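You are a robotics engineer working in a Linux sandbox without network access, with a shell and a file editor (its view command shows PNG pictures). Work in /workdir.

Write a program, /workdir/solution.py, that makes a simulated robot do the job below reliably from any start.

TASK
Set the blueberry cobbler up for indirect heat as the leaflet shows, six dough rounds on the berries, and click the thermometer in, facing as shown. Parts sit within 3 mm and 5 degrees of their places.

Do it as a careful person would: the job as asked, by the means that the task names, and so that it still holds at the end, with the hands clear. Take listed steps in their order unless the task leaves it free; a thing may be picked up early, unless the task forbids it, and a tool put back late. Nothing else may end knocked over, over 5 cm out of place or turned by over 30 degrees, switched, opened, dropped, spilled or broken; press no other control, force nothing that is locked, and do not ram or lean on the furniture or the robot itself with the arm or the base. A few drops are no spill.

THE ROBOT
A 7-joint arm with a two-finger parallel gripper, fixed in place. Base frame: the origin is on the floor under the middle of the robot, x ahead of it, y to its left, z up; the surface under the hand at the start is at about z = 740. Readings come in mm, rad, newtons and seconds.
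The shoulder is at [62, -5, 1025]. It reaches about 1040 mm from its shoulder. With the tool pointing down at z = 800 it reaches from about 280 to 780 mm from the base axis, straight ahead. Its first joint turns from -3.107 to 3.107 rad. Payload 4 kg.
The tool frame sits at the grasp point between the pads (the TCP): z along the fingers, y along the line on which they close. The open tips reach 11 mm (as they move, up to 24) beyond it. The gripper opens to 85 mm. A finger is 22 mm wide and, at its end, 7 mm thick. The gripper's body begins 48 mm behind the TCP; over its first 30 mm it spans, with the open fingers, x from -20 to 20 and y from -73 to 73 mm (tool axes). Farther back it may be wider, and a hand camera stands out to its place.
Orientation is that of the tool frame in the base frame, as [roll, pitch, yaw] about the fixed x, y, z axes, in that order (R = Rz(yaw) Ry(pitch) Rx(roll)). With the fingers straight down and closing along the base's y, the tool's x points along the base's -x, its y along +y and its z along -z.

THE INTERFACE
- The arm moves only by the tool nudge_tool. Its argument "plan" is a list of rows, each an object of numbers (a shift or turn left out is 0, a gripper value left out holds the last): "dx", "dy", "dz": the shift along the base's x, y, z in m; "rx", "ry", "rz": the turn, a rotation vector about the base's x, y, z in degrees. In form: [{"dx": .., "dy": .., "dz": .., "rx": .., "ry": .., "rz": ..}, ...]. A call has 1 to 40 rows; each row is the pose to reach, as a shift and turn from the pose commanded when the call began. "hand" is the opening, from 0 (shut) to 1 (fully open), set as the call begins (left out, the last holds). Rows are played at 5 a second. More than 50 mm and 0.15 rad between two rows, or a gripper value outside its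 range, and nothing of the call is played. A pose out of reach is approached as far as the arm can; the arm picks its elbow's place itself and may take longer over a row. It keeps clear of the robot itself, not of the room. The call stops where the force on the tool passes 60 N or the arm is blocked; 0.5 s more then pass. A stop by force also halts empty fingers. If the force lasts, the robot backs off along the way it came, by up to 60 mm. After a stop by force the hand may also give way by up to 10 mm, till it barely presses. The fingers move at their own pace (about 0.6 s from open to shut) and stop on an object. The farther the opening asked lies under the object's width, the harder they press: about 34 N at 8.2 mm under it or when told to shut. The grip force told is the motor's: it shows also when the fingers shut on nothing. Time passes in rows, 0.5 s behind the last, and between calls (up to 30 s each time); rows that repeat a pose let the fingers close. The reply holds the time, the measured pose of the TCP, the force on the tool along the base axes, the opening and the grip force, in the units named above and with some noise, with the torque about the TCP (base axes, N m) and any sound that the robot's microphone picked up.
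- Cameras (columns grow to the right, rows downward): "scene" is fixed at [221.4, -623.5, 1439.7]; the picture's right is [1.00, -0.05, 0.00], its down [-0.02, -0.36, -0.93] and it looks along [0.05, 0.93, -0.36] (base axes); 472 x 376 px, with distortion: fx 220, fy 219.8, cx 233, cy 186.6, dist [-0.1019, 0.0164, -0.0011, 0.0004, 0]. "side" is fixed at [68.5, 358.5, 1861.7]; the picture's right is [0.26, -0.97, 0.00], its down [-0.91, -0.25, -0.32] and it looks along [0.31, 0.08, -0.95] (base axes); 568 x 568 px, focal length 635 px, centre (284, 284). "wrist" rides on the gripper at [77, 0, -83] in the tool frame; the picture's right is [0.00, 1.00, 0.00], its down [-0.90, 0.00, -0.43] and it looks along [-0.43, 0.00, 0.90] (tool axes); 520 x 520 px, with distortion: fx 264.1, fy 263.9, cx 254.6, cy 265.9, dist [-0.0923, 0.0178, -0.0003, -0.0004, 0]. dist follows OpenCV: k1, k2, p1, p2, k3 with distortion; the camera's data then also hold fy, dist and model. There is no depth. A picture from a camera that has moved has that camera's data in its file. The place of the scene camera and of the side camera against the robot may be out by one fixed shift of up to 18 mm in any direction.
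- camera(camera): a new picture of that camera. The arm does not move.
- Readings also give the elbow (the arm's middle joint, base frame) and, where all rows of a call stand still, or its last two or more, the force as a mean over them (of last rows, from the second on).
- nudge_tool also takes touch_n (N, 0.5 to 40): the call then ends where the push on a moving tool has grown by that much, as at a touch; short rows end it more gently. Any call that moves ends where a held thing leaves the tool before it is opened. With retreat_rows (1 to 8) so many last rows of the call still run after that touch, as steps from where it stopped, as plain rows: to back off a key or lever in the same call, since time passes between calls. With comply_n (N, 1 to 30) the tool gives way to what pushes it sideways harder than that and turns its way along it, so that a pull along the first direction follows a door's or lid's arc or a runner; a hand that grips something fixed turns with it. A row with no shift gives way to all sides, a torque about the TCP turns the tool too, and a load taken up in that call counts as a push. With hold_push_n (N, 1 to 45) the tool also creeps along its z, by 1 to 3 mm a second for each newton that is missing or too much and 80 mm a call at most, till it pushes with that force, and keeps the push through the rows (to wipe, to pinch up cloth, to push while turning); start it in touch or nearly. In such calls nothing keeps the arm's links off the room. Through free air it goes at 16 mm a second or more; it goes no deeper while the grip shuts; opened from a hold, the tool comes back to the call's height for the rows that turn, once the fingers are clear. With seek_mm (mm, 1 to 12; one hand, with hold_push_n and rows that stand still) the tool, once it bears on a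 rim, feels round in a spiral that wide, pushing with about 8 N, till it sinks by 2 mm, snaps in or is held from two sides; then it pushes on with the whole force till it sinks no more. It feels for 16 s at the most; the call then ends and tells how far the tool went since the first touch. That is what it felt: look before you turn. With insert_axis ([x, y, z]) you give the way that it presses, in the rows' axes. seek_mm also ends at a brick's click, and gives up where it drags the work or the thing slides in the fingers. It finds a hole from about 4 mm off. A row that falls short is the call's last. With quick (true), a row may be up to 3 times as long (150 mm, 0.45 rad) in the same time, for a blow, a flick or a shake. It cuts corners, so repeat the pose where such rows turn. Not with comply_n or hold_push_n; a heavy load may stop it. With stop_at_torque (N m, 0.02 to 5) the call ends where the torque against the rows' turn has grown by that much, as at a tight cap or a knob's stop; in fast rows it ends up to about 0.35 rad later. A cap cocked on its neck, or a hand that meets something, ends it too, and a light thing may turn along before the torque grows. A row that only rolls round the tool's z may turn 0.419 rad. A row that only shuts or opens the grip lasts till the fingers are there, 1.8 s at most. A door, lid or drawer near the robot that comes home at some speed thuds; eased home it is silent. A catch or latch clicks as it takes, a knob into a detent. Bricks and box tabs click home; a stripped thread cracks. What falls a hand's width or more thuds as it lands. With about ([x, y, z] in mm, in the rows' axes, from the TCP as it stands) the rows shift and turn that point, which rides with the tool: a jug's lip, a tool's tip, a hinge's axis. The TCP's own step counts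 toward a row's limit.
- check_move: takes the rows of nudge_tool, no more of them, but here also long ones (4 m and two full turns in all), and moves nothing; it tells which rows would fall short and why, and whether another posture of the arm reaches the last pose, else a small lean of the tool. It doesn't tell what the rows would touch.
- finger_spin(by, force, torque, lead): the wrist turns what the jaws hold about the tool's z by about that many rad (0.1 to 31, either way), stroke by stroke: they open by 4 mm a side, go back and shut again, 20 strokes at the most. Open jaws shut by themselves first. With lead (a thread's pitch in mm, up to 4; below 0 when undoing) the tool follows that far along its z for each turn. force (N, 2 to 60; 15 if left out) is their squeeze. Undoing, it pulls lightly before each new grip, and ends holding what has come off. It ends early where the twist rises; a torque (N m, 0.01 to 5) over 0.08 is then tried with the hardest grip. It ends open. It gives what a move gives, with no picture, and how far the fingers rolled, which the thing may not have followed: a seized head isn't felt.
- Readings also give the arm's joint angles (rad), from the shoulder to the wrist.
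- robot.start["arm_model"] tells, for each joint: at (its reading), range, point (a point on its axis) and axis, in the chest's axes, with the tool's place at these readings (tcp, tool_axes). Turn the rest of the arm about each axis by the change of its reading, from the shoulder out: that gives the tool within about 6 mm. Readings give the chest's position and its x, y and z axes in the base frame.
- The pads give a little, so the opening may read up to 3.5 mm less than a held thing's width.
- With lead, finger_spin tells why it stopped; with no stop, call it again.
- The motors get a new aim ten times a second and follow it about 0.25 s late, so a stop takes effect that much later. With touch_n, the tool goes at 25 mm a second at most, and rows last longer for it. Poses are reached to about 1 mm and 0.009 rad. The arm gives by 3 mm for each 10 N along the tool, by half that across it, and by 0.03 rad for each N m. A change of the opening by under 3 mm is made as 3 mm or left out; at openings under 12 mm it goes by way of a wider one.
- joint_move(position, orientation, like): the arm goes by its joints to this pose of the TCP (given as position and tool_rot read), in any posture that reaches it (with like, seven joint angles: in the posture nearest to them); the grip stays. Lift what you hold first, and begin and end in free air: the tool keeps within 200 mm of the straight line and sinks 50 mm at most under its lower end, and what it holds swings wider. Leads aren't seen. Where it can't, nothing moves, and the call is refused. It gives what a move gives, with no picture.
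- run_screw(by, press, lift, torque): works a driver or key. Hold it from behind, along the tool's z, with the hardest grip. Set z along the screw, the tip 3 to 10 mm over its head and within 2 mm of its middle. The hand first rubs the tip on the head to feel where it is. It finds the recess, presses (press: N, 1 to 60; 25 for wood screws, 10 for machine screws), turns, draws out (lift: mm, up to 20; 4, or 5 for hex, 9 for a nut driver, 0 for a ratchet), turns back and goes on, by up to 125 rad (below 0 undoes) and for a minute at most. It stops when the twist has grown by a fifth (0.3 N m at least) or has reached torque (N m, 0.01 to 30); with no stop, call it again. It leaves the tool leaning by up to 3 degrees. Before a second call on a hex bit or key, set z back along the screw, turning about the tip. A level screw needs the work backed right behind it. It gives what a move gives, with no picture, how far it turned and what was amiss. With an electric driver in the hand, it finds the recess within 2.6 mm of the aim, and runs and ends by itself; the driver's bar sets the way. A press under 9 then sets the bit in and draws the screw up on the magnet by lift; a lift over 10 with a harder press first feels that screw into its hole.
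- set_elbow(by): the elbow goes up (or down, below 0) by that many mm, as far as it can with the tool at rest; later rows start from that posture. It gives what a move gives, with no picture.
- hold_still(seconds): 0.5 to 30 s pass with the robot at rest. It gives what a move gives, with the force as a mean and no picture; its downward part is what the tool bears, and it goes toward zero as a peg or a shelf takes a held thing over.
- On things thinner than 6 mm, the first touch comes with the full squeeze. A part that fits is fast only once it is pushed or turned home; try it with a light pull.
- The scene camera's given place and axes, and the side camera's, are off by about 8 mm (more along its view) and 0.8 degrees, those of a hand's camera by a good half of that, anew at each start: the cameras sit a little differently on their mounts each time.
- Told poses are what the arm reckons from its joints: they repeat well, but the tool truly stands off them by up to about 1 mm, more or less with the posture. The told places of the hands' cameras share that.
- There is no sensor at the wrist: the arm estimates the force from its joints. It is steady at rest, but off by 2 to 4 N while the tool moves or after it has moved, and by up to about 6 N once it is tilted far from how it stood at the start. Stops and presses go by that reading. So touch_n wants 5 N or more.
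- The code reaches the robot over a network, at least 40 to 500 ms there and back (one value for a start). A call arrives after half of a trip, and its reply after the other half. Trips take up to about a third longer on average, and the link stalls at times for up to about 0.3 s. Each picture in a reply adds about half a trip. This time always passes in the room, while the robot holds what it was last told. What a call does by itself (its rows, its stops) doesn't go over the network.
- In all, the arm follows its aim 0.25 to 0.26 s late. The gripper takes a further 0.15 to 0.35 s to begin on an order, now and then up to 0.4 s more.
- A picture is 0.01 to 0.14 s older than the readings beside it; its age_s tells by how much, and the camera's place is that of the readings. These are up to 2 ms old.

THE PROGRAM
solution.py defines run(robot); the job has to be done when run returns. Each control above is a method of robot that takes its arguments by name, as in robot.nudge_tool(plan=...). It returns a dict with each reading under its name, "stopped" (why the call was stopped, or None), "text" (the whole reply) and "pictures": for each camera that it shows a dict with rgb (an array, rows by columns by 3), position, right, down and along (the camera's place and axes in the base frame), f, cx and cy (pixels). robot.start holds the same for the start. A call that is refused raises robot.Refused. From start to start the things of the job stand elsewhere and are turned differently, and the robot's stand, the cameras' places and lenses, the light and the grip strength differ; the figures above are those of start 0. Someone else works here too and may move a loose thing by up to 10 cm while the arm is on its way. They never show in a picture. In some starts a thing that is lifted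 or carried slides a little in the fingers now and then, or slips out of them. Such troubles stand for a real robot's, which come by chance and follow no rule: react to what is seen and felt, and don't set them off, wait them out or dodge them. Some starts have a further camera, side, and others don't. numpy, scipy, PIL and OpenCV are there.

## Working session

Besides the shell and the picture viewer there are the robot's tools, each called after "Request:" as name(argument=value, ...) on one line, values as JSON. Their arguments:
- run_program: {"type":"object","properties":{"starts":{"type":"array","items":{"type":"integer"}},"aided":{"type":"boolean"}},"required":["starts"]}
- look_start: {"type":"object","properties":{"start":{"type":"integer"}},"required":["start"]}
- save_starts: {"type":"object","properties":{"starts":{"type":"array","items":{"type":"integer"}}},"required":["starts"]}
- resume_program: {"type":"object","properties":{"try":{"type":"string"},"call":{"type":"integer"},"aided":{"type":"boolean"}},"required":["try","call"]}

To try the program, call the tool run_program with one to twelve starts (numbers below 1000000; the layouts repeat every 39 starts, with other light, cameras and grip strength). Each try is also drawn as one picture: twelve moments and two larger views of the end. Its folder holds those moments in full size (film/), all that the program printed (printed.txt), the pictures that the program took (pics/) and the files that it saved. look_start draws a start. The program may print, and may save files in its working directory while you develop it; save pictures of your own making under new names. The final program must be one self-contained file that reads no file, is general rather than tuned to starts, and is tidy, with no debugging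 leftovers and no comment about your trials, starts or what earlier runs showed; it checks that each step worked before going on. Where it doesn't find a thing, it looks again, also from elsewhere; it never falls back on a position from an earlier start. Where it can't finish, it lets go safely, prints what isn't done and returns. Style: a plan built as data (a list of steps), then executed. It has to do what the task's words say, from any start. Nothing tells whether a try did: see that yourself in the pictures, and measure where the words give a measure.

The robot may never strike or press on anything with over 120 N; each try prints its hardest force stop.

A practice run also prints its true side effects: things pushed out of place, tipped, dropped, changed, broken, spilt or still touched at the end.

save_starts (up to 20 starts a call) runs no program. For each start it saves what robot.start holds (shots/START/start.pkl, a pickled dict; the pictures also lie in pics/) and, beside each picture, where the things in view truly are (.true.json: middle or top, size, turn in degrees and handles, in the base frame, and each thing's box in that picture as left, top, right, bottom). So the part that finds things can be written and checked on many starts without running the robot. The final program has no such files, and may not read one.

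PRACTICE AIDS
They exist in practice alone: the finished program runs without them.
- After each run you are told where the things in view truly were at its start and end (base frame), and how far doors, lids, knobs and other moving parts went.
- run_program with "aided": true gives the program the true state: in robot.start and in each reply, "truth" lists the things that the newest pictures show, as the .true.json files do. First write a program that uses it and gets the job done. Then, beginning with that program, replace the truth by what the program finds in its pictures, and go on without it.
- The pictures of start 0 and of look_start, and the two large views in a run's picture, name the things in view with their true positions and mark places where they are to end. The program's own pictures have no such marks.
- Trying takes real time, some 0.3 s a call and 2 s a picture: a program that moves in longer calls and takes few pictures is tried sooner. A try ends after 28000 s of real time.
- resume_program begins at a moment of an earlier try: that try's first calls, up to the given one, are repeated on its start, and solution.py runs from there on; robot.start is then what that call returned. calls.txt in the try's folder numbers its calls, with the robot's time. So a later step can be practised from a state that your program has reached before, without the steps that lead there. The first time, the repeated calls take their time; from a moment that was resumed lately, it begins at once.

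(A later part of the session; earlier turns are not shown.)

```bash
cd /workdir && wc -l src/*.py && cat src/p7_job.py
```

```text
  162 src/p1_geometry.py
  503 src/p2_vision.py
   46 src/p2z_calib.py
   86 src/p3_room.py
   80 src/p4_arm.py
  115 src/p5_parts.py
  250 src/p6_looking.py
  519 src/p7_job.py
   42 src/p8_plan.py
 1803 total


# ---------------------------------------------------------------------------------------------------- handling

class NoGrip(Trouble):
    pass


# In the tool's frame, `taken` is the held thing's pose as the fingers shut, `offset` its pose after lasting slips, and
# `sag` how it hangs from there till it is set down. `origin` is where it lay.
Hold = namedtuple("Hold", "thing grip taken offset sag origin")
STACK = vec(-14, 0, 0)
BEARERS = {TRIVET.name: SHIELD_PART, DISH.name: TRIVET_PART, ROUND.name: DISH_PART}
STANDING_HEIGHT = 45.
ROOMY = 13.
FELT = .6  # The least grip force that tells a round from empty fingers.
DISH_RECOIL = 1.  # How far the dish springs back towards the hand as the fingers open.


def cheapest(candidates, cost):
    """The three cheapest candidates that are possible at all, each after its cost."""
    priced = sorted(((cost(candidate), candidate) for candidate in candidates), key=itemgetter(0))
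    return [pair for pair in priced[:3] if pair[0] < np.inf]


def tipped(thing, poses, angles):
    """A small thing tipped about its y from these flat poses, with its lowest edge still on the table."""
    length, _, height = thing.part.solids[0].half
    return [shift(z=length * abs(sine(angle)) + height * (abs(sine(angle + 90)) - 1)) @ pose @ turn("y", angle)
            for pose in poses for angle in angles]


def ways(start, goal, hold):
    """Ways for the tool to bring a held thing over the goal: first those that keep it level, low ones first."""
    tool = inverse(hold.offset)
    spin = heading((goal @ tool)[:3, 1]) - heading((start @ tool)[:3, 1])
    righted = turn("z", -spin) @ goal
    righted[:3, 3] = place(start)
    if gap(start, righted)[1] < 30:
        start = righted
    height = max(start[2, 3], goal[2, 3])
    inward = unit((SHOULDER - (place(start) + place(goal)) / 2) * (1, 1, 0))
    timings = (0, 1), (.4, 1), (0, .6), (.3, .7)
    for extra, bow, total, (begin, end) in product((0, 20, 45, 80), (0, 60, -50, 130), both_ways(spin), timings):
        way = []
        for share in np.linspace(0, 1, 25):
            turned = np.clip((share - begin) / (end - begin), 0, 1)
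            pose = turn("z", total * turned) @ blend(start, righted, turned)
            pose[:3, 3] = place(start) + share * (place(goal) - place(start) + 4 * (1 - share) * bow * inward)
            pose[2, 3] = height + extra
            way.append(pose @ tool)
        yield way
    for extra in (20, 60, 110, 170, 230):
        ends = [joints_for(raised(pose @ tool, height + extra - pose[2, 3])) for pose in (start, goal)]
        way = [tool_at(joints) for joints in np.linspace(*ends, 25)]
        log("  by joints", extra, max(tilt(pose @ hold.offset) for pose in way))  #dev
        if hold.thing.small or max(tilt(pose @ hold.offset) for pose in way) < 15:
            yield way


class Job(Bench):
    def __init__(self, robot):
        super().__init__(robot)
        self.hold = None
        self.standing = None
        self.dial_up = False

    def choose(self, thing, grips, goals, limit=np.inf):
        """The easiest and roomiest grip and goal between which the thing can be carried; a goal that is tipped up
        counts against itself. The thing's pose is turned to suit the grip."""
        solids, options = self.solids(thing), []
        starts = [thing.pose @ spin for spin in thing.spins()]
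        for grip in grips:
            taking = cheapest(starts, lambda start: risk(start @ grip.tool, grip.enter, solids)
                              + gap(start @ grip.tool, self.arm.pose)[1] / 1500)
            leaving = taking and cheapest(goals, lambda goal: risk(goal @ grip.tool, grip.leave, solids)
                                          + tilt(goal) / 90)
            for (first, start), (last, goal) in product(taking, leaving):
                wrist = abs(joints_for(start @ grip.tool) - joints_for(goal @ grip.tool))[4:].sum()
                options.append((grip.cost + first + last + wrist / 30, grip, start, goal))
        for cost, grip, start, goal in sorted(options, key=itemgetter(0))[:25]:
            taken = inverse(grip.tool)
            hold = Hold(thing, grip, taken, taken, np.eye(4), start)
            if cost < limit and self.way_to(shift(z=20) @ goal, hold, shift(z=40) @ start @ grip.tool, 7.):
                thing.pose = start
                log("  grip", thing.name, "lean", round(tilt(grip.tool @ turn("x", 180))), (grip.cost, cost - grip.cost))  #dev
                return grip, goal
        raise NoGrip(f"there is no way to take the {thing.name}")

    def close_on(self, thing, grip):
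        """From just above a thing, goes down round it and shuts the fingers."""
        tool = thing.pose @ grip.tool
        self.arm.go(backed(tool, 32))
        self.arm.follow([tool], 40, touch_n=8)
        if gap(self.arm.pose, tool)[0] > 3:
            self.arm.go(backed(self.arm.pose, 50))
            raise Trouble(f"the fingers met something on the way to the {thing.name}")
        self.arm.set_opening(grip.shut)
        x, _, z = place(inverse(self.arm.pose) @ tool)
        taken = shift(x, 0, z) @ inverse(grip.tool)
        self.hold = Hold(thing, grip, taken, taken, np.eye(4), thing.pose)
        log("  shut", self.arm.opening, self.arm.reply["gripper_force"], self.arm.reply["wrist_force"], place(self.arm.pose) - place(tool))  #dev
        self.feel_hold()

    def hover(self, thing, grip):
        if abs(self.arm.opening - grip.enter) > 2:
            self.arm.set_opening(grip.enter)
        self.travel(backed(thing.pose @ grip.tool, 50))

    def take(self, thing, shots, grips, goals, limit=np.inf):
        """Lifts a thing, just seen in the shots, in a grip that suits one of the goals, and returns that goal."""
        dev_truth("top", thing)  #dev
        grip, goal = self.choose(thing, grips, goals, limit)
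        self.hover(thing, grip)
        shot = self.arm.shoot()
        near = fit(thing.part.shape, [shot], thing.pose, vec(10, 10, 3, 3, 3, 5))
        log("  near", near.support, gap(near.pose, thing.pose))  #dev
        if near.support < thing.part.sure - .15 or gap(near.pose, thing.pose)[0] > (8 if thing.small else 4):
            raise Trouble(f"the {thing.name} isn't where it was")
        before = thing.pose
        if thing.small:
            thing.pose = self.sight(thing, [shot, *shots], thing.pose).pose
        dev_truth("near", thing)  #dev
        if gap(before, thing.pose)[1] > 5 or risk(thing.pose @ grip.tool, grip.enter, self.solids(thing)) == np.inf:
            grip, goal = self.choose(thing, grips, goals, limit)
            self.hover(thing, grip)
        self.close_on(thing, grip)
        self.arm.follow([shift(z=40) @ self.arm.pose], 60)
        self.see_hold()
        return goal

    def feel_hold(self):
        thing, grip, _, offset, sag, _ = self.hold
        thing.pose = self.arm.pose @ sag @ offset
        if not grip.reads[0] < self.arm.opening < grip.reads[1]:
            self.give_up_hold()

    def give_up_hold(self):
        thing = self.hold.thing
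        thing.fallen = True
        log("  lost", self.arm.opening, self.arm.reply["gripper_force"])  #dev
        self.release()
        raise Trouble(f"the {thing.name} isn't in the fingers")

    def see_round(self, pose):
        """Fits the held round from this pose on. Its grip is too light always to be felt."""
        shots = [self.arm.shoot()]
        support = fit(ROUND, shots, pose, vec(5, 1, 3, 5, 10, .001), 12.).support
        log("  #%d round" % DEV["n"], support, self.arm.opening, self.arm.reply["gripper_force"], true_of(self.hold.thing, pose))  #dev
        if support < .36 and self.arm.reply["gripper_force"] < FELT:
            self.give_up_hold()
        return fit(ROUND, shots, pose, vec(5, 1, .01, .01, .01, .001), 12.)

    def see_hold(self):
        """Checks that the thing is still held, and measures how it has sagged, slid and pitched in the fingers."""
        self.feel_hold()
        thing, taken, offset = self.hold.thing, self.hold.taken, self.hold.offset
        if thing.part is ROUND_PART:
            if self.arm.reply["gripper_force"] < FELT:
                self.see_round(thing.pose)
            return None
        shape, guesses, freedom, notice = thing.part.slipping
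        shot, most = self.arm.shoot(), thing.part.sure - .25
        pinch = taken if thing.small else shift(z=fingertip(self.arm.opening) - 8)
        pivot, rest = self.arm.pose @ pinch, inverse(pinch) @ taken
        for guess in [np.eye(4), inverse(pinch) @ offset @ inverse(rest), *guesses]:
            seen = fit(shape, [shot], pivot @ guess @ rest, freedom, 5. if thing.small else 8., pivot=pivot)
            slip = inverse(pivot) @ seen.pose @ inverse(rest)
            step = np.r_[place(slip), rotation_between(np.eye(4), slip)]
            moved = (abs(step) > notice).any()
            worth = seen.support - .12 * moved - .002 * abs(step).sum()
            if worth > most:
                most = worth
                lasting = step * (notice < NEVER if moved else vec(0 if thing.small else .5, 0, 0, 0, 0, 0))
                slid, hanging = (pinch @ twist(np.r_[lasting[:3], turns[3:]]) @ rest for turns in (lasting, step))
                self.hold = self.hold._replace(offset=slid, sag=hanging @ inverse(slid))
                thing.pose = seen.pose
                dev_seen = seen.support, moved, step[:3], step[3:]  #dev
        dev_hold(self, taken, locals().get("dev_seen"))  #dev
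        return shot

    def way_to(self, goal, hold, tool, least=0.):
        """The first way from this pose of the tool that the arm can follow with room to spare, or else the roomiest.
        It climbs as late as it can."""
        solids = self.solids(hold.thing)
        points = np.vstack([apply(hold.sag @ hold.offset, surface(hold.thing.part.solids, 20)),
                            hand_points(max(hold.grip.shut, hold.grip.reads[0]))])

        def room_along(way):
            slack = max(min(0, ease(way[0]), ease(way[-1])) - .03, -.25)
            if any(ease(pose) < slack for pose in way) or abs(np.diff(list(map(joints_for, way)), axis=0)).max() > 1:
                return -np.inf
            return clearances(swept(way, points), solids, 20.).min()

        best, most = None, least
        for way in ways(tool @ hold.offset, goal, hold):
            room = room_along(way)
            if room > most:
                best, most = way, room
            if room > ROOMY:
                break
        log("  way", most)  #dev
        if most > ROOMY:
            climb = (best[0] @ hold.offset)[2, 3] - (tool @ hold.offset)[2, 3]
            for done in range(24, 7, -2):
                way = [shift(z=-climb * np.clip((done - k) / 8, 0, 1)) @ pose for k, pose in enumerate(best)]
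                if room_along(way) > ROOMY:
                    return way
        return best

    def carry(self, goal):
        """Brings the held thing to a pose in free air, and looks at how it sits there."""
        for _ in range(3):
            way = self.way_to(goal, self.hold, self.arm.pose)
            if way is None:
                break
            dev_drop(self, way)  #dev
            if all(gap(self.arm.pose, leg[-1])[0] < .5 or self.arm.follow(leg)
                   for leg in (way[:1], way[1:], [goal @ inverse(self.hold.offset)])):
                return self.see_hold()
            if "left" not in (self.arm.reply["stopped"] or ""):
                break
            self.see_hold()
        raise Trouble(f"the {self.hold.thing.name} couldn't be carried")

    def line_up(self, tool):
        """Brings the tool exactly to a pose close by."""
        for _ in range(2):
            if max(gap(self.arm.pose, tool)) > .4:
                self.arm.follow([tool], 60)

    def first_touch(self, goal):
        """The tool's pose at which the lowest edge of the held thing, as it hangs, is at its place in the goal."""
        thing, _, _, offset, sag, _ = self.hold
        tool = goal @ inverse(offset)
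        hanging = tool @ sag @ offset
        lowest = -np.sign(hanging[2, :3]) * (abs(hanging[2, :3]) > .02) * (*thing.part.solids[0].half[:2], 0)
        return shift(*apply(goal, lowest) - apply(hanging, lowest)) @ tool

    def lower(self, goal):
        """Sets the held thing down on its lowest edge and lets it settle about that. A round that proves to have slid
        is moved over."""
        thing = self.hold.thing
        for _ in range(3):
            touch, rest = self.first_touch(goal), goal @ inverse(self.hold.offset)
            self.line_up(shift(z=8) @ touch)
            self.arm.follow([touch, rest, shift(z=-1 if thing.small else -3) @ rest], 40, touch_n=10)
            self.feel_hold()
            log("  lowered", place(touch) - place(rest), place(self.arm.pose) - place(rest), self.arm.reply["wrist_force"][2], self.arm.opening, self.arm.reply["gripper_force"])  #dev
            if thing.part is not ROUND_PART or tilt(goal) > 1:
                break
            seen = self.see_round(goal)
            slide = (place(seen.pose) - place(goal)) @ np.cross(self.arm.pose[:3, 1], UP)
            log("  #%d down" % DEV["n"], seen.support, slide)  #dev
            if seen.support < .35 or abs(slide) < 2:
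                break
            self.hold = self.hold._replace(offset=inverse(self.arm.pose) @ seen.pose)
            self.arm.follow([shift(z=6) @ self.arm.pose], 40)

    def release(self):
        (thing, grip, _, offset, *_), self.hold = self.hold, None
        thing.pose = self.arm.pose @ offset
        self.arm.set_opening(max(grip.leave, self.arm.opening + 3))
        clear = backed(self.arm.pose, 25)
        self.arm.go(clear, raised(clear, 35), speed=100)

    def put(self, goal):
        self.carry(shift(z=20) @ self.first_touch(goal) @ self.hold.offset)
        self.lower(goal)
        self.release()

    def free_places(self, thing):
        """Poses for a small thing on free parts of the table, those first where it can best be taken again."""
        solids = self.solids(thing)
        centre = vec(*place(self.grate.pose)[:2], self.table + thing.part.levels[0])
        spots = [centre + (x, y, 0) for x in range(-560, 561, 35) for y in range(-560, 561, 35)]
        spots = [spot for spot in spots if cv2.pointPolygonTest(self.area, tuple(spot[:2]), True) > 35]
        spots.sort(key=lambda spot: abs(np.linalg.norm(spot - SHOULDER) - 650) / 20 - clearances(spot, solids[1:], 80.).min())
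        angles, grip = ((range(-90, 91, 30), STANDING_GRIPS[0]) if thing.part is THERMOMETER_PART
                        else (range(0, 360, 30), STEEP_GRIPS[1]))
        poses = [shift(*spot) @ turn("z", bearing(spot) + angle) for spot in spots[:24] for angle in angles]
        body = surface(thing.part.solids, 12)
        poses = [pose for pose in poses if clearances(apply(pose, body), solids[1:]).min() > 10]
        return sorted(poses, key=lambda pose: risk(pose @ grip.tool, grip.enter, solids))

    def lay_aside(self, thing, shots):
        """Lays a thing that lies awkwardly flat on the table. A small one may be let go tipped up, to drop flat. A round
        that is upside down is stood on its edge, to be laid down the other way next."""
        grips, goals = thing.part.grips, [thing.home @ spin for spin in thing.spins()]
        if thing.part is THERMOMETER_PART:
            goals = tipped(thing, self.free_places(thing)[:14], (0, -12, -24))
        elif thing.part is ROUND_PART:
            grips, goals = STEEP_GRIPS + EDGE_GRIPS, tipped(thing, self.free_places(thing)[:40], (0, 18, 36, 90, 100, 180))
        thing.fallen = True
        self.put(self.take(thing, shots, grips, goals))

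    def let_go(self):
        """After trouble: puts back what is still held, or else sets it down where it is."""
        with suppress(Trouble):
            if self.hold is not None:
                self.feel_hold()
                self.put(self.hold.origin)
        if self.hold is not None:
            self.arm.follow([shift(z=self.table + 5 - self.hold.thing.pose[2, 3]) @ self.arm.pose], 40, touch_n=8)
            with suppress(Trouble):
                self.release()

    # ------------------------------------------------------------------------------------------------ the stack

    def places_of(self, thing):
        """Where a thing belongs: going by the grate, and going by the part that bears it."""
        by_grate = self.grate.pose @ shift(*STACK + (*thing.spot, thing.part.levels[-1]))
        if thing.name not in BEARERS:
            return by_grate, by_grate
        bearer, = self.all_of(BEARERS[thing.name])
        by_bearer = level(bearer.turned_like(by_grate)) @ shift(*thing.spot)
        by_bearer[2, 3] = by_grate[2, 3]
        return by_grate, blend(by_grate, by_bearer, .75 if bearer.part is TRIVET_PART else 1)

    def inspect(self):
        """Measures the grate and what is on top of it from straight above, and returns the things that are seen."""
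        stacked = [thing for thing in self.things
                   if thing.spot is not None and gap(thing.pose, self.places_of(thing)[0])[0] < 30]
        covers = [(thing.pose, (92, 64, 50)) for thing in stacked if thing.part is DISH_PART]
        centre = apply(self.grate.pose, STACK + GRATE_TOP * UP)
        shot = self.view(centre, 300, wrap(yaw(self.front()) + 90 - bearing(centre)))
        frame = GRATE._replace(edges=GRATE.edges[:1]) if stacked else GRATE
        grate = fit(frame, [shot], self.grate.pose, FLAT, 5., covers)
        log("  grate", grate.support, gap(grate.pose, self.grate.pose))  #dev
        if grate.support < GRATE_PART.sure:
            grate = fit_grate(frame, [shot], place(self.grate.pose), 120, FLAT)
            if grate.support < GRATE_PART.sure + .2:
                raise Trouble("the grate doesn't show clearly")
        before, self.grate.pose = self.grate.pose, level(Thing(GRATE_PART, grate.pose).turned_like(self.grate.pose))
        if gap(before, self.grate.pose)[0] > 2.5:
            for thing in stacked:
                thing.pose = self.grate.pose @ inverse(before) @ thing.pose
        seen, highest = [], max((thing.part.levels[-1] for thing in stacked), default=0)
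        for thing in stacked:
            if thing.part.levels[-1] < highest and thing.part is not DISH_PART:
                continue
            guess = shift(z=self.table + thing.part.levels[-1] - thing.pose[2, 3]) @ level(thing.pose)
            sighting = fit(ROUND, [shot], guess, FLAT * NO_SPIN) if thing.small else self.sight(thing, [shot], guess)
            if sighting.support > thing.part.sure - .1:
                thing.pose = sighting.pose
                seen.append(thing)
            dev_inspect(self, thing, sighting)  #dev
        return seen

    def miss(self, thing):
        """How far a thing is off its places at worst. The dish may be 1 mm more off where the outer rounds lie."""
        misses = []
        for goal in self.places_of(thing):
            pose = thing.turned_like(goal)
            if abs(pose[2, 3] - goal[2, 3]) > 4 or gap(pose, goal)[1] > 4 and not thing.small:
                return np.inf
            misses.append(np.hypot(*(place(pose) - place(goal))[:2]))
            if thing.part is DISH_PART:
                misses += [np.hypot(*(apply(pose, spot) - apply(goal, spot))[:2]) - 1
                           for spot in product((-56, 56), (-28, 28), [0])]
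        return max(misses)

    def stack(self, part, spot=(0, 0)):
        """Puts a part in its place on the grate, and corrects it till it is seen to sit well."""
        thing = next((thing for thing in self.all_of(part) if thing.spot == spot), None)
        if thing is None:
            thing = max((thing for thing in self.all_of(part) if thing.spot is None), key=self.elbow_room)
            thing.spot = spot
        trim = np.zeros(3)
        for limit in (2.1, 2.3, 2.5, 2.7):
            shots = self.lying_flat(thing)
            goal = blend(*self.places_of(thing), .5)
            recoil = shift(y=DISH_RECOIL if part is DISH_PART else 0)
            goals = [shift(*trim) @ goal @ spin @ recoil for spin in thing.spins()]
            self.put(self.take(thing, shots, part.grips, goals))
            if thing in self.inspect():
                miss = self.miss(thing)
                if limit < miss < 4:
                    trim[:2] += (place(blend(*self.places_of(thing), .5)) - place(thing.pose))[:2] / 2
                if miss < limit and thing.fallen and part is ROUND_PART:
                    self.locate(thing)
                if miss < limit and not thing.steep():
                    return
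        raise Trouble(f"the {thing.name} doesn't come to sit in its place")

    def lying_flat(self, thing):
        """Finds a thing, lays it flat if it leans too far, and returns the shots. A large part may have knocked its
        bearer in falling."""
        for _ in range(5):
            shots = self.locate(thing)
            if not thing.steep():
                return shots
            self.lay_aside(thing, shots)
            for bearer in [] if thing.small else self.all_of(BEARERS.get(thing.name)):
                if bearer not in self.inspect() or self.miss(bearer) > 2.7:
                    self.stack(bearer.part)
        raise Trouble(f"the {thing.name} doesn't come to lie flat")

    def elbow_room(self, thing):
        others = [solid for other in self.things if other is not thing and other.part is not BOARD_PART
                  for solid in other.solids()]
        return clearances(thing.top(), others, 100.).min()

    # ------------------------------------------------------------------------------------------------ the thermometer

    def clear_parts(self):
        """Takes the thermometer away where it leans on a part that is to be lifted."""
        thing, = self.all_of(THERMOMETER_PART)
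        parts = [solid for other in self.things if other.part.grips and not other.small for solid in other.solids()]
        if tilt(thing.pose) > 15 and clearances(surface(thing.solids(), 8), parts).min() < 8:
            self.lay_aside(thing, self.locate(thing))

    def in_socket(self, angle):
        """The thermometer standing loosely in the socket, its top side facing this way from the grate's x."""
        return self.grate.pose @ shift(*SOCKET_PLACE + STANDING_HEIGHT * UP) @ turn("z", angle) @ UPRIGHT

    def turn_to_front(self, standing):
        """The easiest way to turn the standing thermometer's dial to the front: how easy, the grip and the turn."""
        spin = yaw(self.grate.pose) + (-90 if self.dial_up else 90) - heading(standing[:3, 2])
        options = []
        for grip, total in product(FACE_GRIPS, both_ways(spin)):
            poses = [about(place(standing), turn("z", angle)) @ standing for angle in np.linspace(0, total, 19)]
            slack = min(.3, ease(backed(standing @ grip.tool, 50)), *(ease(pose @ grip.tool) for pose in poses))
            options.append((slack - grip.cost / 2 - abs(total) / 2000, grip, poses))
        return max(options, key=itemgetter(0))

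    def standing_goals(self):
        return [pose for pose in map(self.in_socket, range(0, 360, 10)) if self.turn_to_front(pose)[0] > -.15]

    def stand_thermometer(self, thing):
        """Takes the lying thermometer by its rim and stands its peg in the socket, and returns how it stands."""
        goals, shots = self.standing_goals(), self.locate(thing)
        try:
            goal = self.take(thing, shots, STANDING_GRIPS, goals, 3.5)
        except NoGrip:
            self.lay_aside(thing, shots)
            goal = self.take(thing, self.locate(thing), STANDING_GRIPS, goals)
        shot = self.carry(shift(z=24) @ goal)
        self.dial_up = shows_print(shot, thing.pose)
        if self.turn_to_front(goal)[0] < -.15:
            raise Trouble("the thermometer's other side is up")
        expected = self.grate.pose @ shift(*SOCKET_PLACE)
        socket = fit(SOCKET, [shot], expected, vec(2, 2, .01, .01, .01, .01))
        log("  socket", socket.support, place(socket.pose) - place(expected), self.dial_up)  #dev
        if socket.support > .5:
            goal = shift(*(place(socket.pose) - place(expected)) / 2) @ goal
        for aside in (0, 0, 3, -3, 6, -6):
            aim = goal @ shift(z=aside) @ inverse(self.hold.offset)
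            self.line_up(shift(z=15) @ aim)
            if not self.arm.follow([aim], 12, touch_n=7) and self.arm.pose[2, 3] < aim[2, 3] + 7.5:
                log("  touch", place(self.arm.pose) - place(aim))  #dev
                spiral = [turn("z", angle) @ shift(.5 + angle / 720, 0, 5 - angle / 90) for angle in range(0, 721, 60)]
                self.arm.follow([shift(*place(step)) @ aim for step in spiral] + [shift(z=-3) @ aim], 10)
                log("  worked in", place(self.arm.pose) - place(aim), self.arm.reply["wrist_force"])  #dev
            self.see_hold()
            tip = apply(thing.pose, (55, 0, 0)) - apply(goal, (STANDING_HEIGHT, 0, 0))
            log("  tip", tip, tilt(thing.pose @ inverse(UPRIGHT)))  #dev
            if np.hypot(*tip[:2]) < 6 and tip[2] < -7 and tilt(thing.pose @ inverse(UPRIGHT)) < 12:
                self.release()
                return goal
            self.arm.go(shift(z=20) @ self.arm.pose, speed=60)
            self.see_hold()
        raise Trouble("the thermometer doesn't go into the socket")

    def press(self, depth, force):
        """Pushes straight down step by step till it clicks, by `depth` and with `force` at most. Each step makes up
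        for how the arm gives way sideways. Where it goes hard, the thermometer is rocked in the socket."""
        start, mouth = self.arm.pose, apply(self.grate.pose, SOCKET_PLACE - 4 * UP)
        for count in range(30):
            clicked, sunk = self.arm.clicked, start[2, 3] - self.arm.pose[2, 3]
            lower = shift(z=-sunk - (1.5 if clicked else 2)) @ start
            hard = self.arm.reply["wrist_force"][2] > 22 and not clicked and count % 2
            rocking = [about(mouth, turn(turn("z", angle)[:3, 0], 2.5)) @ lower for angle in range(0, 361, 45) if hard]
            self.arm.nudge([lower, *rocking, lower])
            log("  press", self.arm.pose[2, 3] - self.table, (place(self.arm.pose) - place(start))[:2], self.arm.reply["wrist_force"], bool(hard))  #dev
            if clicked or self.arm.reply["stopped"] or self.arm.reply["wrist_force"][2] > force or sunk > depth:
                return

    def poke(self, grip):
        """Presses on the standing thermometer with the shut fingers."""
        self.arm.set_opening(0)
        on_top = shift(z=16) @ self.standing @ grip.tool
        self.travel(shift(z=25) @ on_top)
        if not self.arm.follow([shift(z=-10) @ on_top], 20, touch_n=8):
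            self.press(14, 52)
        self.arm.go(shift(z=60) @ self.arm.pose)

    def click_in(self):
        """Stands the thermometer in the socket, turns its dial to the front and presses it home."""
        thing, = self.all_of(THERMOMETER_PART)
        if self.standing is None:
            self.standing = self.stand_thermometer(thing)
            self.arm.clicked = False
        thing.pose = self.standing
        _, grip, poses = self.turn_to_front(self.standing)
        self.hover(thing, grip)
        try:
            self.close_on(thing, grip)
        except Trouble:
            thing.pose = shift(*place(self.standing))
            self.locate(thing)
            self.standing = None
            raise
        self.arm.go(*[pose @ grip.tool for pose in poses])
        self.standing = poses[-1]
        self.press(11, 36)
        self.release()
        thing.pose = self.standing
        if not self.arm.clicked:
            self.poke(grip)
        if not self.arm.clicked:
            raise Trouble("the thermometer doesn't click in")

    def look_over(self):
        """Checks the filled dish, and puts right a dough round that has been pushed aside."""
        seen = self.inspect()
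        for thing in self.all_of(ROUND_PART):
            if thing not in seen or self.miss(thing) > 2.5:
                self.stack(ROUND_PART, thing.spot)
```

```bash
cd /workdir && cat src/p6_looking.py src/p8_plan.py
```

```text
# ---------------------------------------------------------------------------------------------------- looking about

TABLE_HEIGHT = 740.
# What to look for, in this order: how many, the support that counts, and whether the job needs them by then. The dial
# and a round are of one size, so those that show beyond doubt come first.
WANTED = [(LEAFLET_PART, 1, None, False), (SHIELD_PART, 1, None, True), (DISH_PART, 1, None, True),
          (TRIVET_PART, 1, None, True), (THERMOMETER_PART, 1, .87, False), (ROUND_PART, 6, .68, False),
          (THERMOMETER_PART, 1, None, True), (ROUND_PART, 6, None, True), (BLOCK_PART, 1, None, False),
          (BOARD_PART, 1, None, False)]
# Views of the grate, as spin and slant; spots to look at, along the grate and away from the robot.
GRATE_VIEWS = (-100, 0), (-50, 25), (0, 0), (45, -20), (95, 0)
FIRST_SPOTS = (300, -10), (0, -150), (-280, -110)
ALL_SPOTS = (-360, 40), (-330, -200), (0, -220), (330, -200), (360, 110), (0, 0)


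class OutOfView(Trouble):
    pass


def raised(tool, lift):
    inward = unit((SHOULDER - place(tool)) * (1, 1, 0))
    return max((shift(*lift * (UP + k * inward)) @ tool for k in (0, .5, 1)), key=lambda pose: min(ease(pose), 0))


class Bench:
    """What is known of the table, and the moves of the empty hand that find it out."""

    def __init__(self, robot):
        self.arm = Arm(robot)
        self.table = TABLE_HEIGHT
        self.things, self.walls = [], []
        self.grate, self.area = None, np.zeros((0, 2))
        self.askews = cycle((0, 20, -20))

    def all_of(self, part):
        return [thing for thing in self.things if thing.part is part]

    def solids(self, but=None):
        fixed = [slab(2000, 2000, self.table - 50, self.table), slab(60, 60, 0, SHOULDER[2] + 70, 60, at=SHOULDER[:2])]
        return fixed + self.walls + [solid for thing in self.things if thing is not but for solid in thing.solids()]

    def front(self):
        """The grate's pose, turned so that y points away from the robot."""
        away = self.grate.pose[:3, 1] @ (place(self.grate.pose) - SHOULDER) > 0
        return self.grate.pose @ turn("z", 0 if away else 180)

    def room(self, tools):
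        return clearances(swept(tools, hand_points(round(self.arm.opening))), self.solids()).min()

    def travel(self, goal):
        start = self.arm.pose
        needed = min(30, self.room([start]) - 3, self.room([goal]) - 3)
        length, angle = gap(start, goal)
        if length < 130 and angle < 20 and self.room([blend(start, goal, k / 8) for k in range(8)]) > needed:
            return self.arm.go(goal)
        for lift in (0, 60, 130, 200):
            first, last = raised(start, lift), raised(goal, lift)
            joints = joints_for(first) if lift else self.arm.joints
            if self.room([tool_at(q) for q in np.linspace(joints, joints_for(last), 24)]) > needed:
                break
        if lift:
            self.arm.go(first)
        self.arm.swing(last)
        if lift:
            self.arm.go(goal)

    def view(self, target, height, spin=0., slant=0., aside=0.):
        """A shot of the target, from as nearly straight above as the arm and the room allow."""
        azimuth = bearing(target)
        sideways = turn("z", azimuth)[:3, 1]
        outwards = 0, 6, -6, 12, -12, 18, -18, 24, -24, 30, 36, 42
        for higher, outward, more in product((0, 35, 70, 120), outwards, (0, 35, -35)):
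            tool = turn(sideways, -outward) @ hand(azimuth + spin + more, 10 + slant)
            sight = (tool @ turn("y", -10))[:3, 2]
            tool[:3, 3] = target - (height + higher) * sight + aside * sideways - apply(tool, place(CAMERA))
            if ease(tool) > .03 and self.room([tool]) > 25:
                self.travel(tool)
                return self.arm.shoot()
        raise OutOfView("there is no way to look there")

    def views(self, spots, height):
        shots = []
        for target in apply(self.front(), [(*spot, 0) for spot in spots]):
            with suppress(OutOfView):
                shots.append(self.view(target, height))
        return shots

    def sight(self, thing, shots, guess):
        """Fits a thing from a guess; one that seems to lie flat on something is fitted as lying flat."""
        shape = thing.part.shape
        if shape is THERMOMETER:
            loose = fit_thermometer(shots, guess)
        elif shape is LEAFLET:
            return fit(shape, shots, guess, vec(30, 30, 3, 1, 1, 10), 10.)
        elif shape is ROUND:
            loose = fit_round(shots, guess, [AS_IT_IS, UPSIDE_DOWN] if thing.fallen else [AS_IT_IS])
            unmoved = thing.pose is not None and gap(loose.pose, thing.pose)[0] < 6
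            if not (unmoved or any(is_dough(shot, loose.pose) for shot in shots)):
                loose = loose._replace(support=.68 * loose.support)
        else:
            loose = fit(shape, shots, guess, LOOSE)
        drop = min(self.table + vec(*thing.part.levels) - loose.pose[2, 3], key=abs)
        pose, side = loose.pose, UPSIDE_DOWN if tilt(loose.pose) > 90 else AS_IT_IS
        if abs(drop) < 4 and tilt(pose @ side) < (9 if thing.small else 3):
            lying = shift(z=drop) @ level(pose) @ side @ turn("y", -1 if shape is THERMOMETER else 0)
            flat = fit(shape, shots, lying, FLAT if shape.symmetry else FLAT * NO_SPIN, 3.)
            if flat.support > loose.support - .1:
                pose = flat.pose
        if shape is ROUND and thing.fallen:
            pose = true_side_up(shots, pose, thing.pose)
        return loose._replace(pose=pose)

    def seek(self, thing, shots, centre, radius, sure=None):
        """The poses within `radius` of `centre` at which the shots seem to show a thing, the likeliest first. A thing
        that was seen before and now doesn't show well as lying flat may have fallen."""
        part, foot, close = thing.part, vec(*centre[:2], self.table), radius < 200
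        apart, most_doubt = (19, 4) if close or thing.pose is None else (30, 10)
        others = [other for other in self.things if other is not thing and other.part is not BOARD_PART
                  and (thing.small or not other.small)]

        def vacant(pose):
            return not any(other.small and gap(other.pose, pose)[0] < apart for other in others)

        def sighted(guesses, least, handicap=0.):
            found = [self.sight(thing, best_pair(shots, part.afar, guess), guess) for guess in filter(vacant, guesses)]
            dev_seek(thing, found)  #dev
            return [(support - handicap, pose) for pose, support, doubt in found
                    if support > least and doubt < most_doubt and vacant(pose)]

        guesses = [] if thing.pose is None else [thing.pose]
        for height in part.levels[:1] if thing.pose is None else part.levels:
            taken = [other.footprint() for other in others if abs(other.pose[2, 3] - self.table - height) < 12]
            guesses += search(part.afar, shots, shift(*foot + height * UP), radius, 7 if thing.fallen else 3, taken)
        if part is THERMOMETER_PART:
            guesses += [face @ shift(z=-7) for shot in shots for face in plain_discs(shot, 21.3, self.table + 19)
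                        if np.linalg.norm((place(face) - centre)[:2]) < radius]
        sightings = sighted(guesses, sure or part.sure)
        if thing.pose is not None and all(thing.fallen and support < .8 for support, _ in sightings):
            if part is ROUND_PART:
                heights = range(22, 123, 10) if close else [22]
                sightings += sighted(tumbled_rounds(shots, foot, radius, heights), .68, .05)
            elif close and not thing.small:
                sightings += sighted(tumbled(part.shape, shots, foot, radius), part.sure + .05, .05)
        poses = []
        for _, pose in sorted(sightings, key=itemgetter(0), reverse=True):
            if all(gap(pose, better)[0] > 60 for better in poses):
                poses.append(pose)
        return poses

    def whereabouts(self, thing):
        """Poses to look for a thing at: where it was, and then where it seems to be from higher up and from all over."""
        yield thing.pose
        for spots in [apply(inverse(self.front()), place(thing.pose))[:2]], ALL_SPOTS:
            yield from self.seek(thing, self.views(spots, 340), place(self.grate.pose), 600)[:4]

    def look_closely(self, thing, guess):
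        """Measures a thing from close above a guess, and returns the shots if it is there."""
        for _ in range(3):
            stereo = thing.small or tilt(guess) > 6
            shots = [self.view(Thing(thing.part, guess).top(), 190 if thing.small else 250, aside=aside)
                     for aside in ((-60, 60) if stereo else (0,))]
            poses = self.seek(thing, shots, place(guess), 110)
            if not poses:
                break
            thing.pose = poses[0]
            self.fence_off()
            if gap(thing.pose, guess)[0] < 30 and (stereo or tilt(thing.pose) < 6):
                return shots
            guess = thing.pose
        return None

    def locate(self, thing):
        """Finds a thing, measures it from close above, and returns those shots."""
        for guess in self.whereabouts(thing):
            with suppress(OutOfView):
                shots = self.look_closely(thing, guess)
                if shots:
                    return shots
        raise Trouble(f"the {thing.name} isn't to be found")

    def find_grate(self):
        """Looks out over the table in one direction after another, and returns the shots."""
        start = bearing(place(self.arm.pose))
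        foot = vec(*SHOULDER[:2], self.table)
        shots = []
        for azimuth in sorted(range(-75, 76, 30), key=lambda azimuth: abs(azimuth - .65 * start)):
            ahead, tool = turn("z", azimuth)[:3, 0], hand(azimuth, 25)
            tool[:3, 3] = foot + 480 * ahead + 500 * UP - apply(tool, place(CAMERA))
            self.travel(tool)
            shot = self.arm.shoot()
            shots.append(shot)
            best = best_fit(GRATE, [shot], search(GRATE, [shot], shift(*foot + 620 * ahead), 350, 3), vec(30, 30, 10, 1, 1, 15))
            log("far view", azimuth, best.support)  #dev
            if best.support > .8 and shot.shows(shot.project(apply(best.pose, GRATE.edges[0].points))).mean() > .8:
                self.grate = Thing(GRATE_PART, level(best.pose))
                self.things = [self.grate]
                return shots
        raise Trouble("the grate isn't to be found")

    def survey(self):
        """Finds the grate, how the camera sits on the hand, and all the other things."""
        self.arm.mount, self.things, self.walls = None, [], []
        askew = next(self.askews)
        shots = self.find_grate()
        close = [self.view(self.grate.top(), 315, spin + askew, slant) for spin, slant in GRATE_VIEWS]
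        shots += close + self.views(FIRST_SPOTS, 420)
        self.arm.mount = find_mount(shots)
        for shot in shots:
            shot.seat(self.arm.mount)
        grate = fit_grate(GRATE, close, vec(*place(self.grate.pose)[:2], TABLE_HEIGHT), 60, LEVEL)
        if grate.support < GRATE_PART.sure + .15:
            raise Trouble("the grate doesn't show clearly")
        ends = [level(grate.pose) @ spin for spin in self.grate.spins()]
        sockets = [fit(SOCKET, close, end @ shift(*SOCKET_PLACE), vec(1, 1, .1, .01, .01, .01), 3.).support for end in ends]
        log("grate", place(grate.pose), yaw(grate.pose), grate.support, sockets, len(shots))  #dev
        if max(sockets) < min(sockets) + .25:
            raise Trouble("the grate's socket doesn't show clearly")
        self.grate.pose = ends[np.argmax(sockets)]
        self.table = self.grate.pose[2, 3]
        self.find_parts(shots)
        self.fence_off()

    def find_parts(self, shots):
        """Finds the things round the grate. Where a needed one doesn't show, it looks from more places."""
        further = [ALL_SPOTS]
        for part, count, sure, needed in WANTED:
            region = (apply(self.front(), (0, 170, 0)), 200) if part is LEAFLET_PART else (place(self.grate.pose), 600)
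            while len(self.all_of(part)) < count:
                thing = Thing(part)
                poses = self.seek(thing, shots, *region, sure)
                if poses:
                    thing.pose = thing.home = poses[0]
                    self.things.append(thing)
                    dev_truth("found", thing)  #dev
                elif not needed:
                    break
                elif further:
                    shots = shots + self.views(further.pop(), 320)
                else:
                    raise Trouble(f"a {thing.name} isn't to be found")

    def fence_off(self):
        """The table is known to reach wherever things have lain; what stands beyond that to the sides isn't known."""
        points = np.vstack([self.area, *[surface(thing.solids(), 30)[:, :2] for thing in self.things]])
        self.area = cv2.convexHull(points.astype(np.float32))[:, 0]
        along = (self.area - place(self.grate.pose)[:2]) @ self.grate.pose[:2, 0]
        ends = along.min() - 270, along.max() + 270
        self.walls = posed(self.grate.pose, [slab(200, 600, 0, 330, at=(x, 0)) for x in ends])


# ---------------------------------------------------------------------------------------------------- the plan

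Step = namedtuple("Step", "aim action arguments", defaults=((),))
PLAN = [
    Step("finding the grate and the parts", Job.survey),
    Step("freeing the parts to be lifted", Job.clear_parts),
    Step("the heat shield on the grate", Job.stack, (SHIELD_PART,)),
    Step("the trivet in the shield", Job.stack, (TRIVET_PART,)),
    Step("the dish on the trivet", Job.stack, (DISH_PART,)),
    *[Step(f"the {row} {column} dough round", Job.stack, (ROUND_PART, (x, y)))
      for row, y in (("front", -28), ("back", 28)) for column, x in (("middle", 0), ("left", -56), ("right", 56))],
    Step("a look over the six rounds", Job.look_over),
    Step("the thermometer clicked in, facing the front", Job.click_in),
    Step("the last look over the cobbler", Job.look_over),
]
ATTEMPTS = 8


def carry_out(job, step):
    for _ in range(ATTEMPTS):
        try:
            step.action(job, *step.arguments)
            return True
        except (Trouble, job.arm.robot.Refused) as trouble:
            print(f"Trouble with {step.aim}: {trouble}.")
            job.let_go()
    return False


def run(robot):
    job = Job(robot)
    plan = dev_start(job, PLAN)  #dev
    for number, step in enumerate(PLAN):
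        if step not in plan: continue  #dev
        dev_step(job, step)  #dev
        if not carry_out(job, step):
            print("Not done: " + "; ".join(step.aim for step in PLAN[number:]) + ".")
            return
    dev_step(job, None)  #dev
    print("Done.")
```

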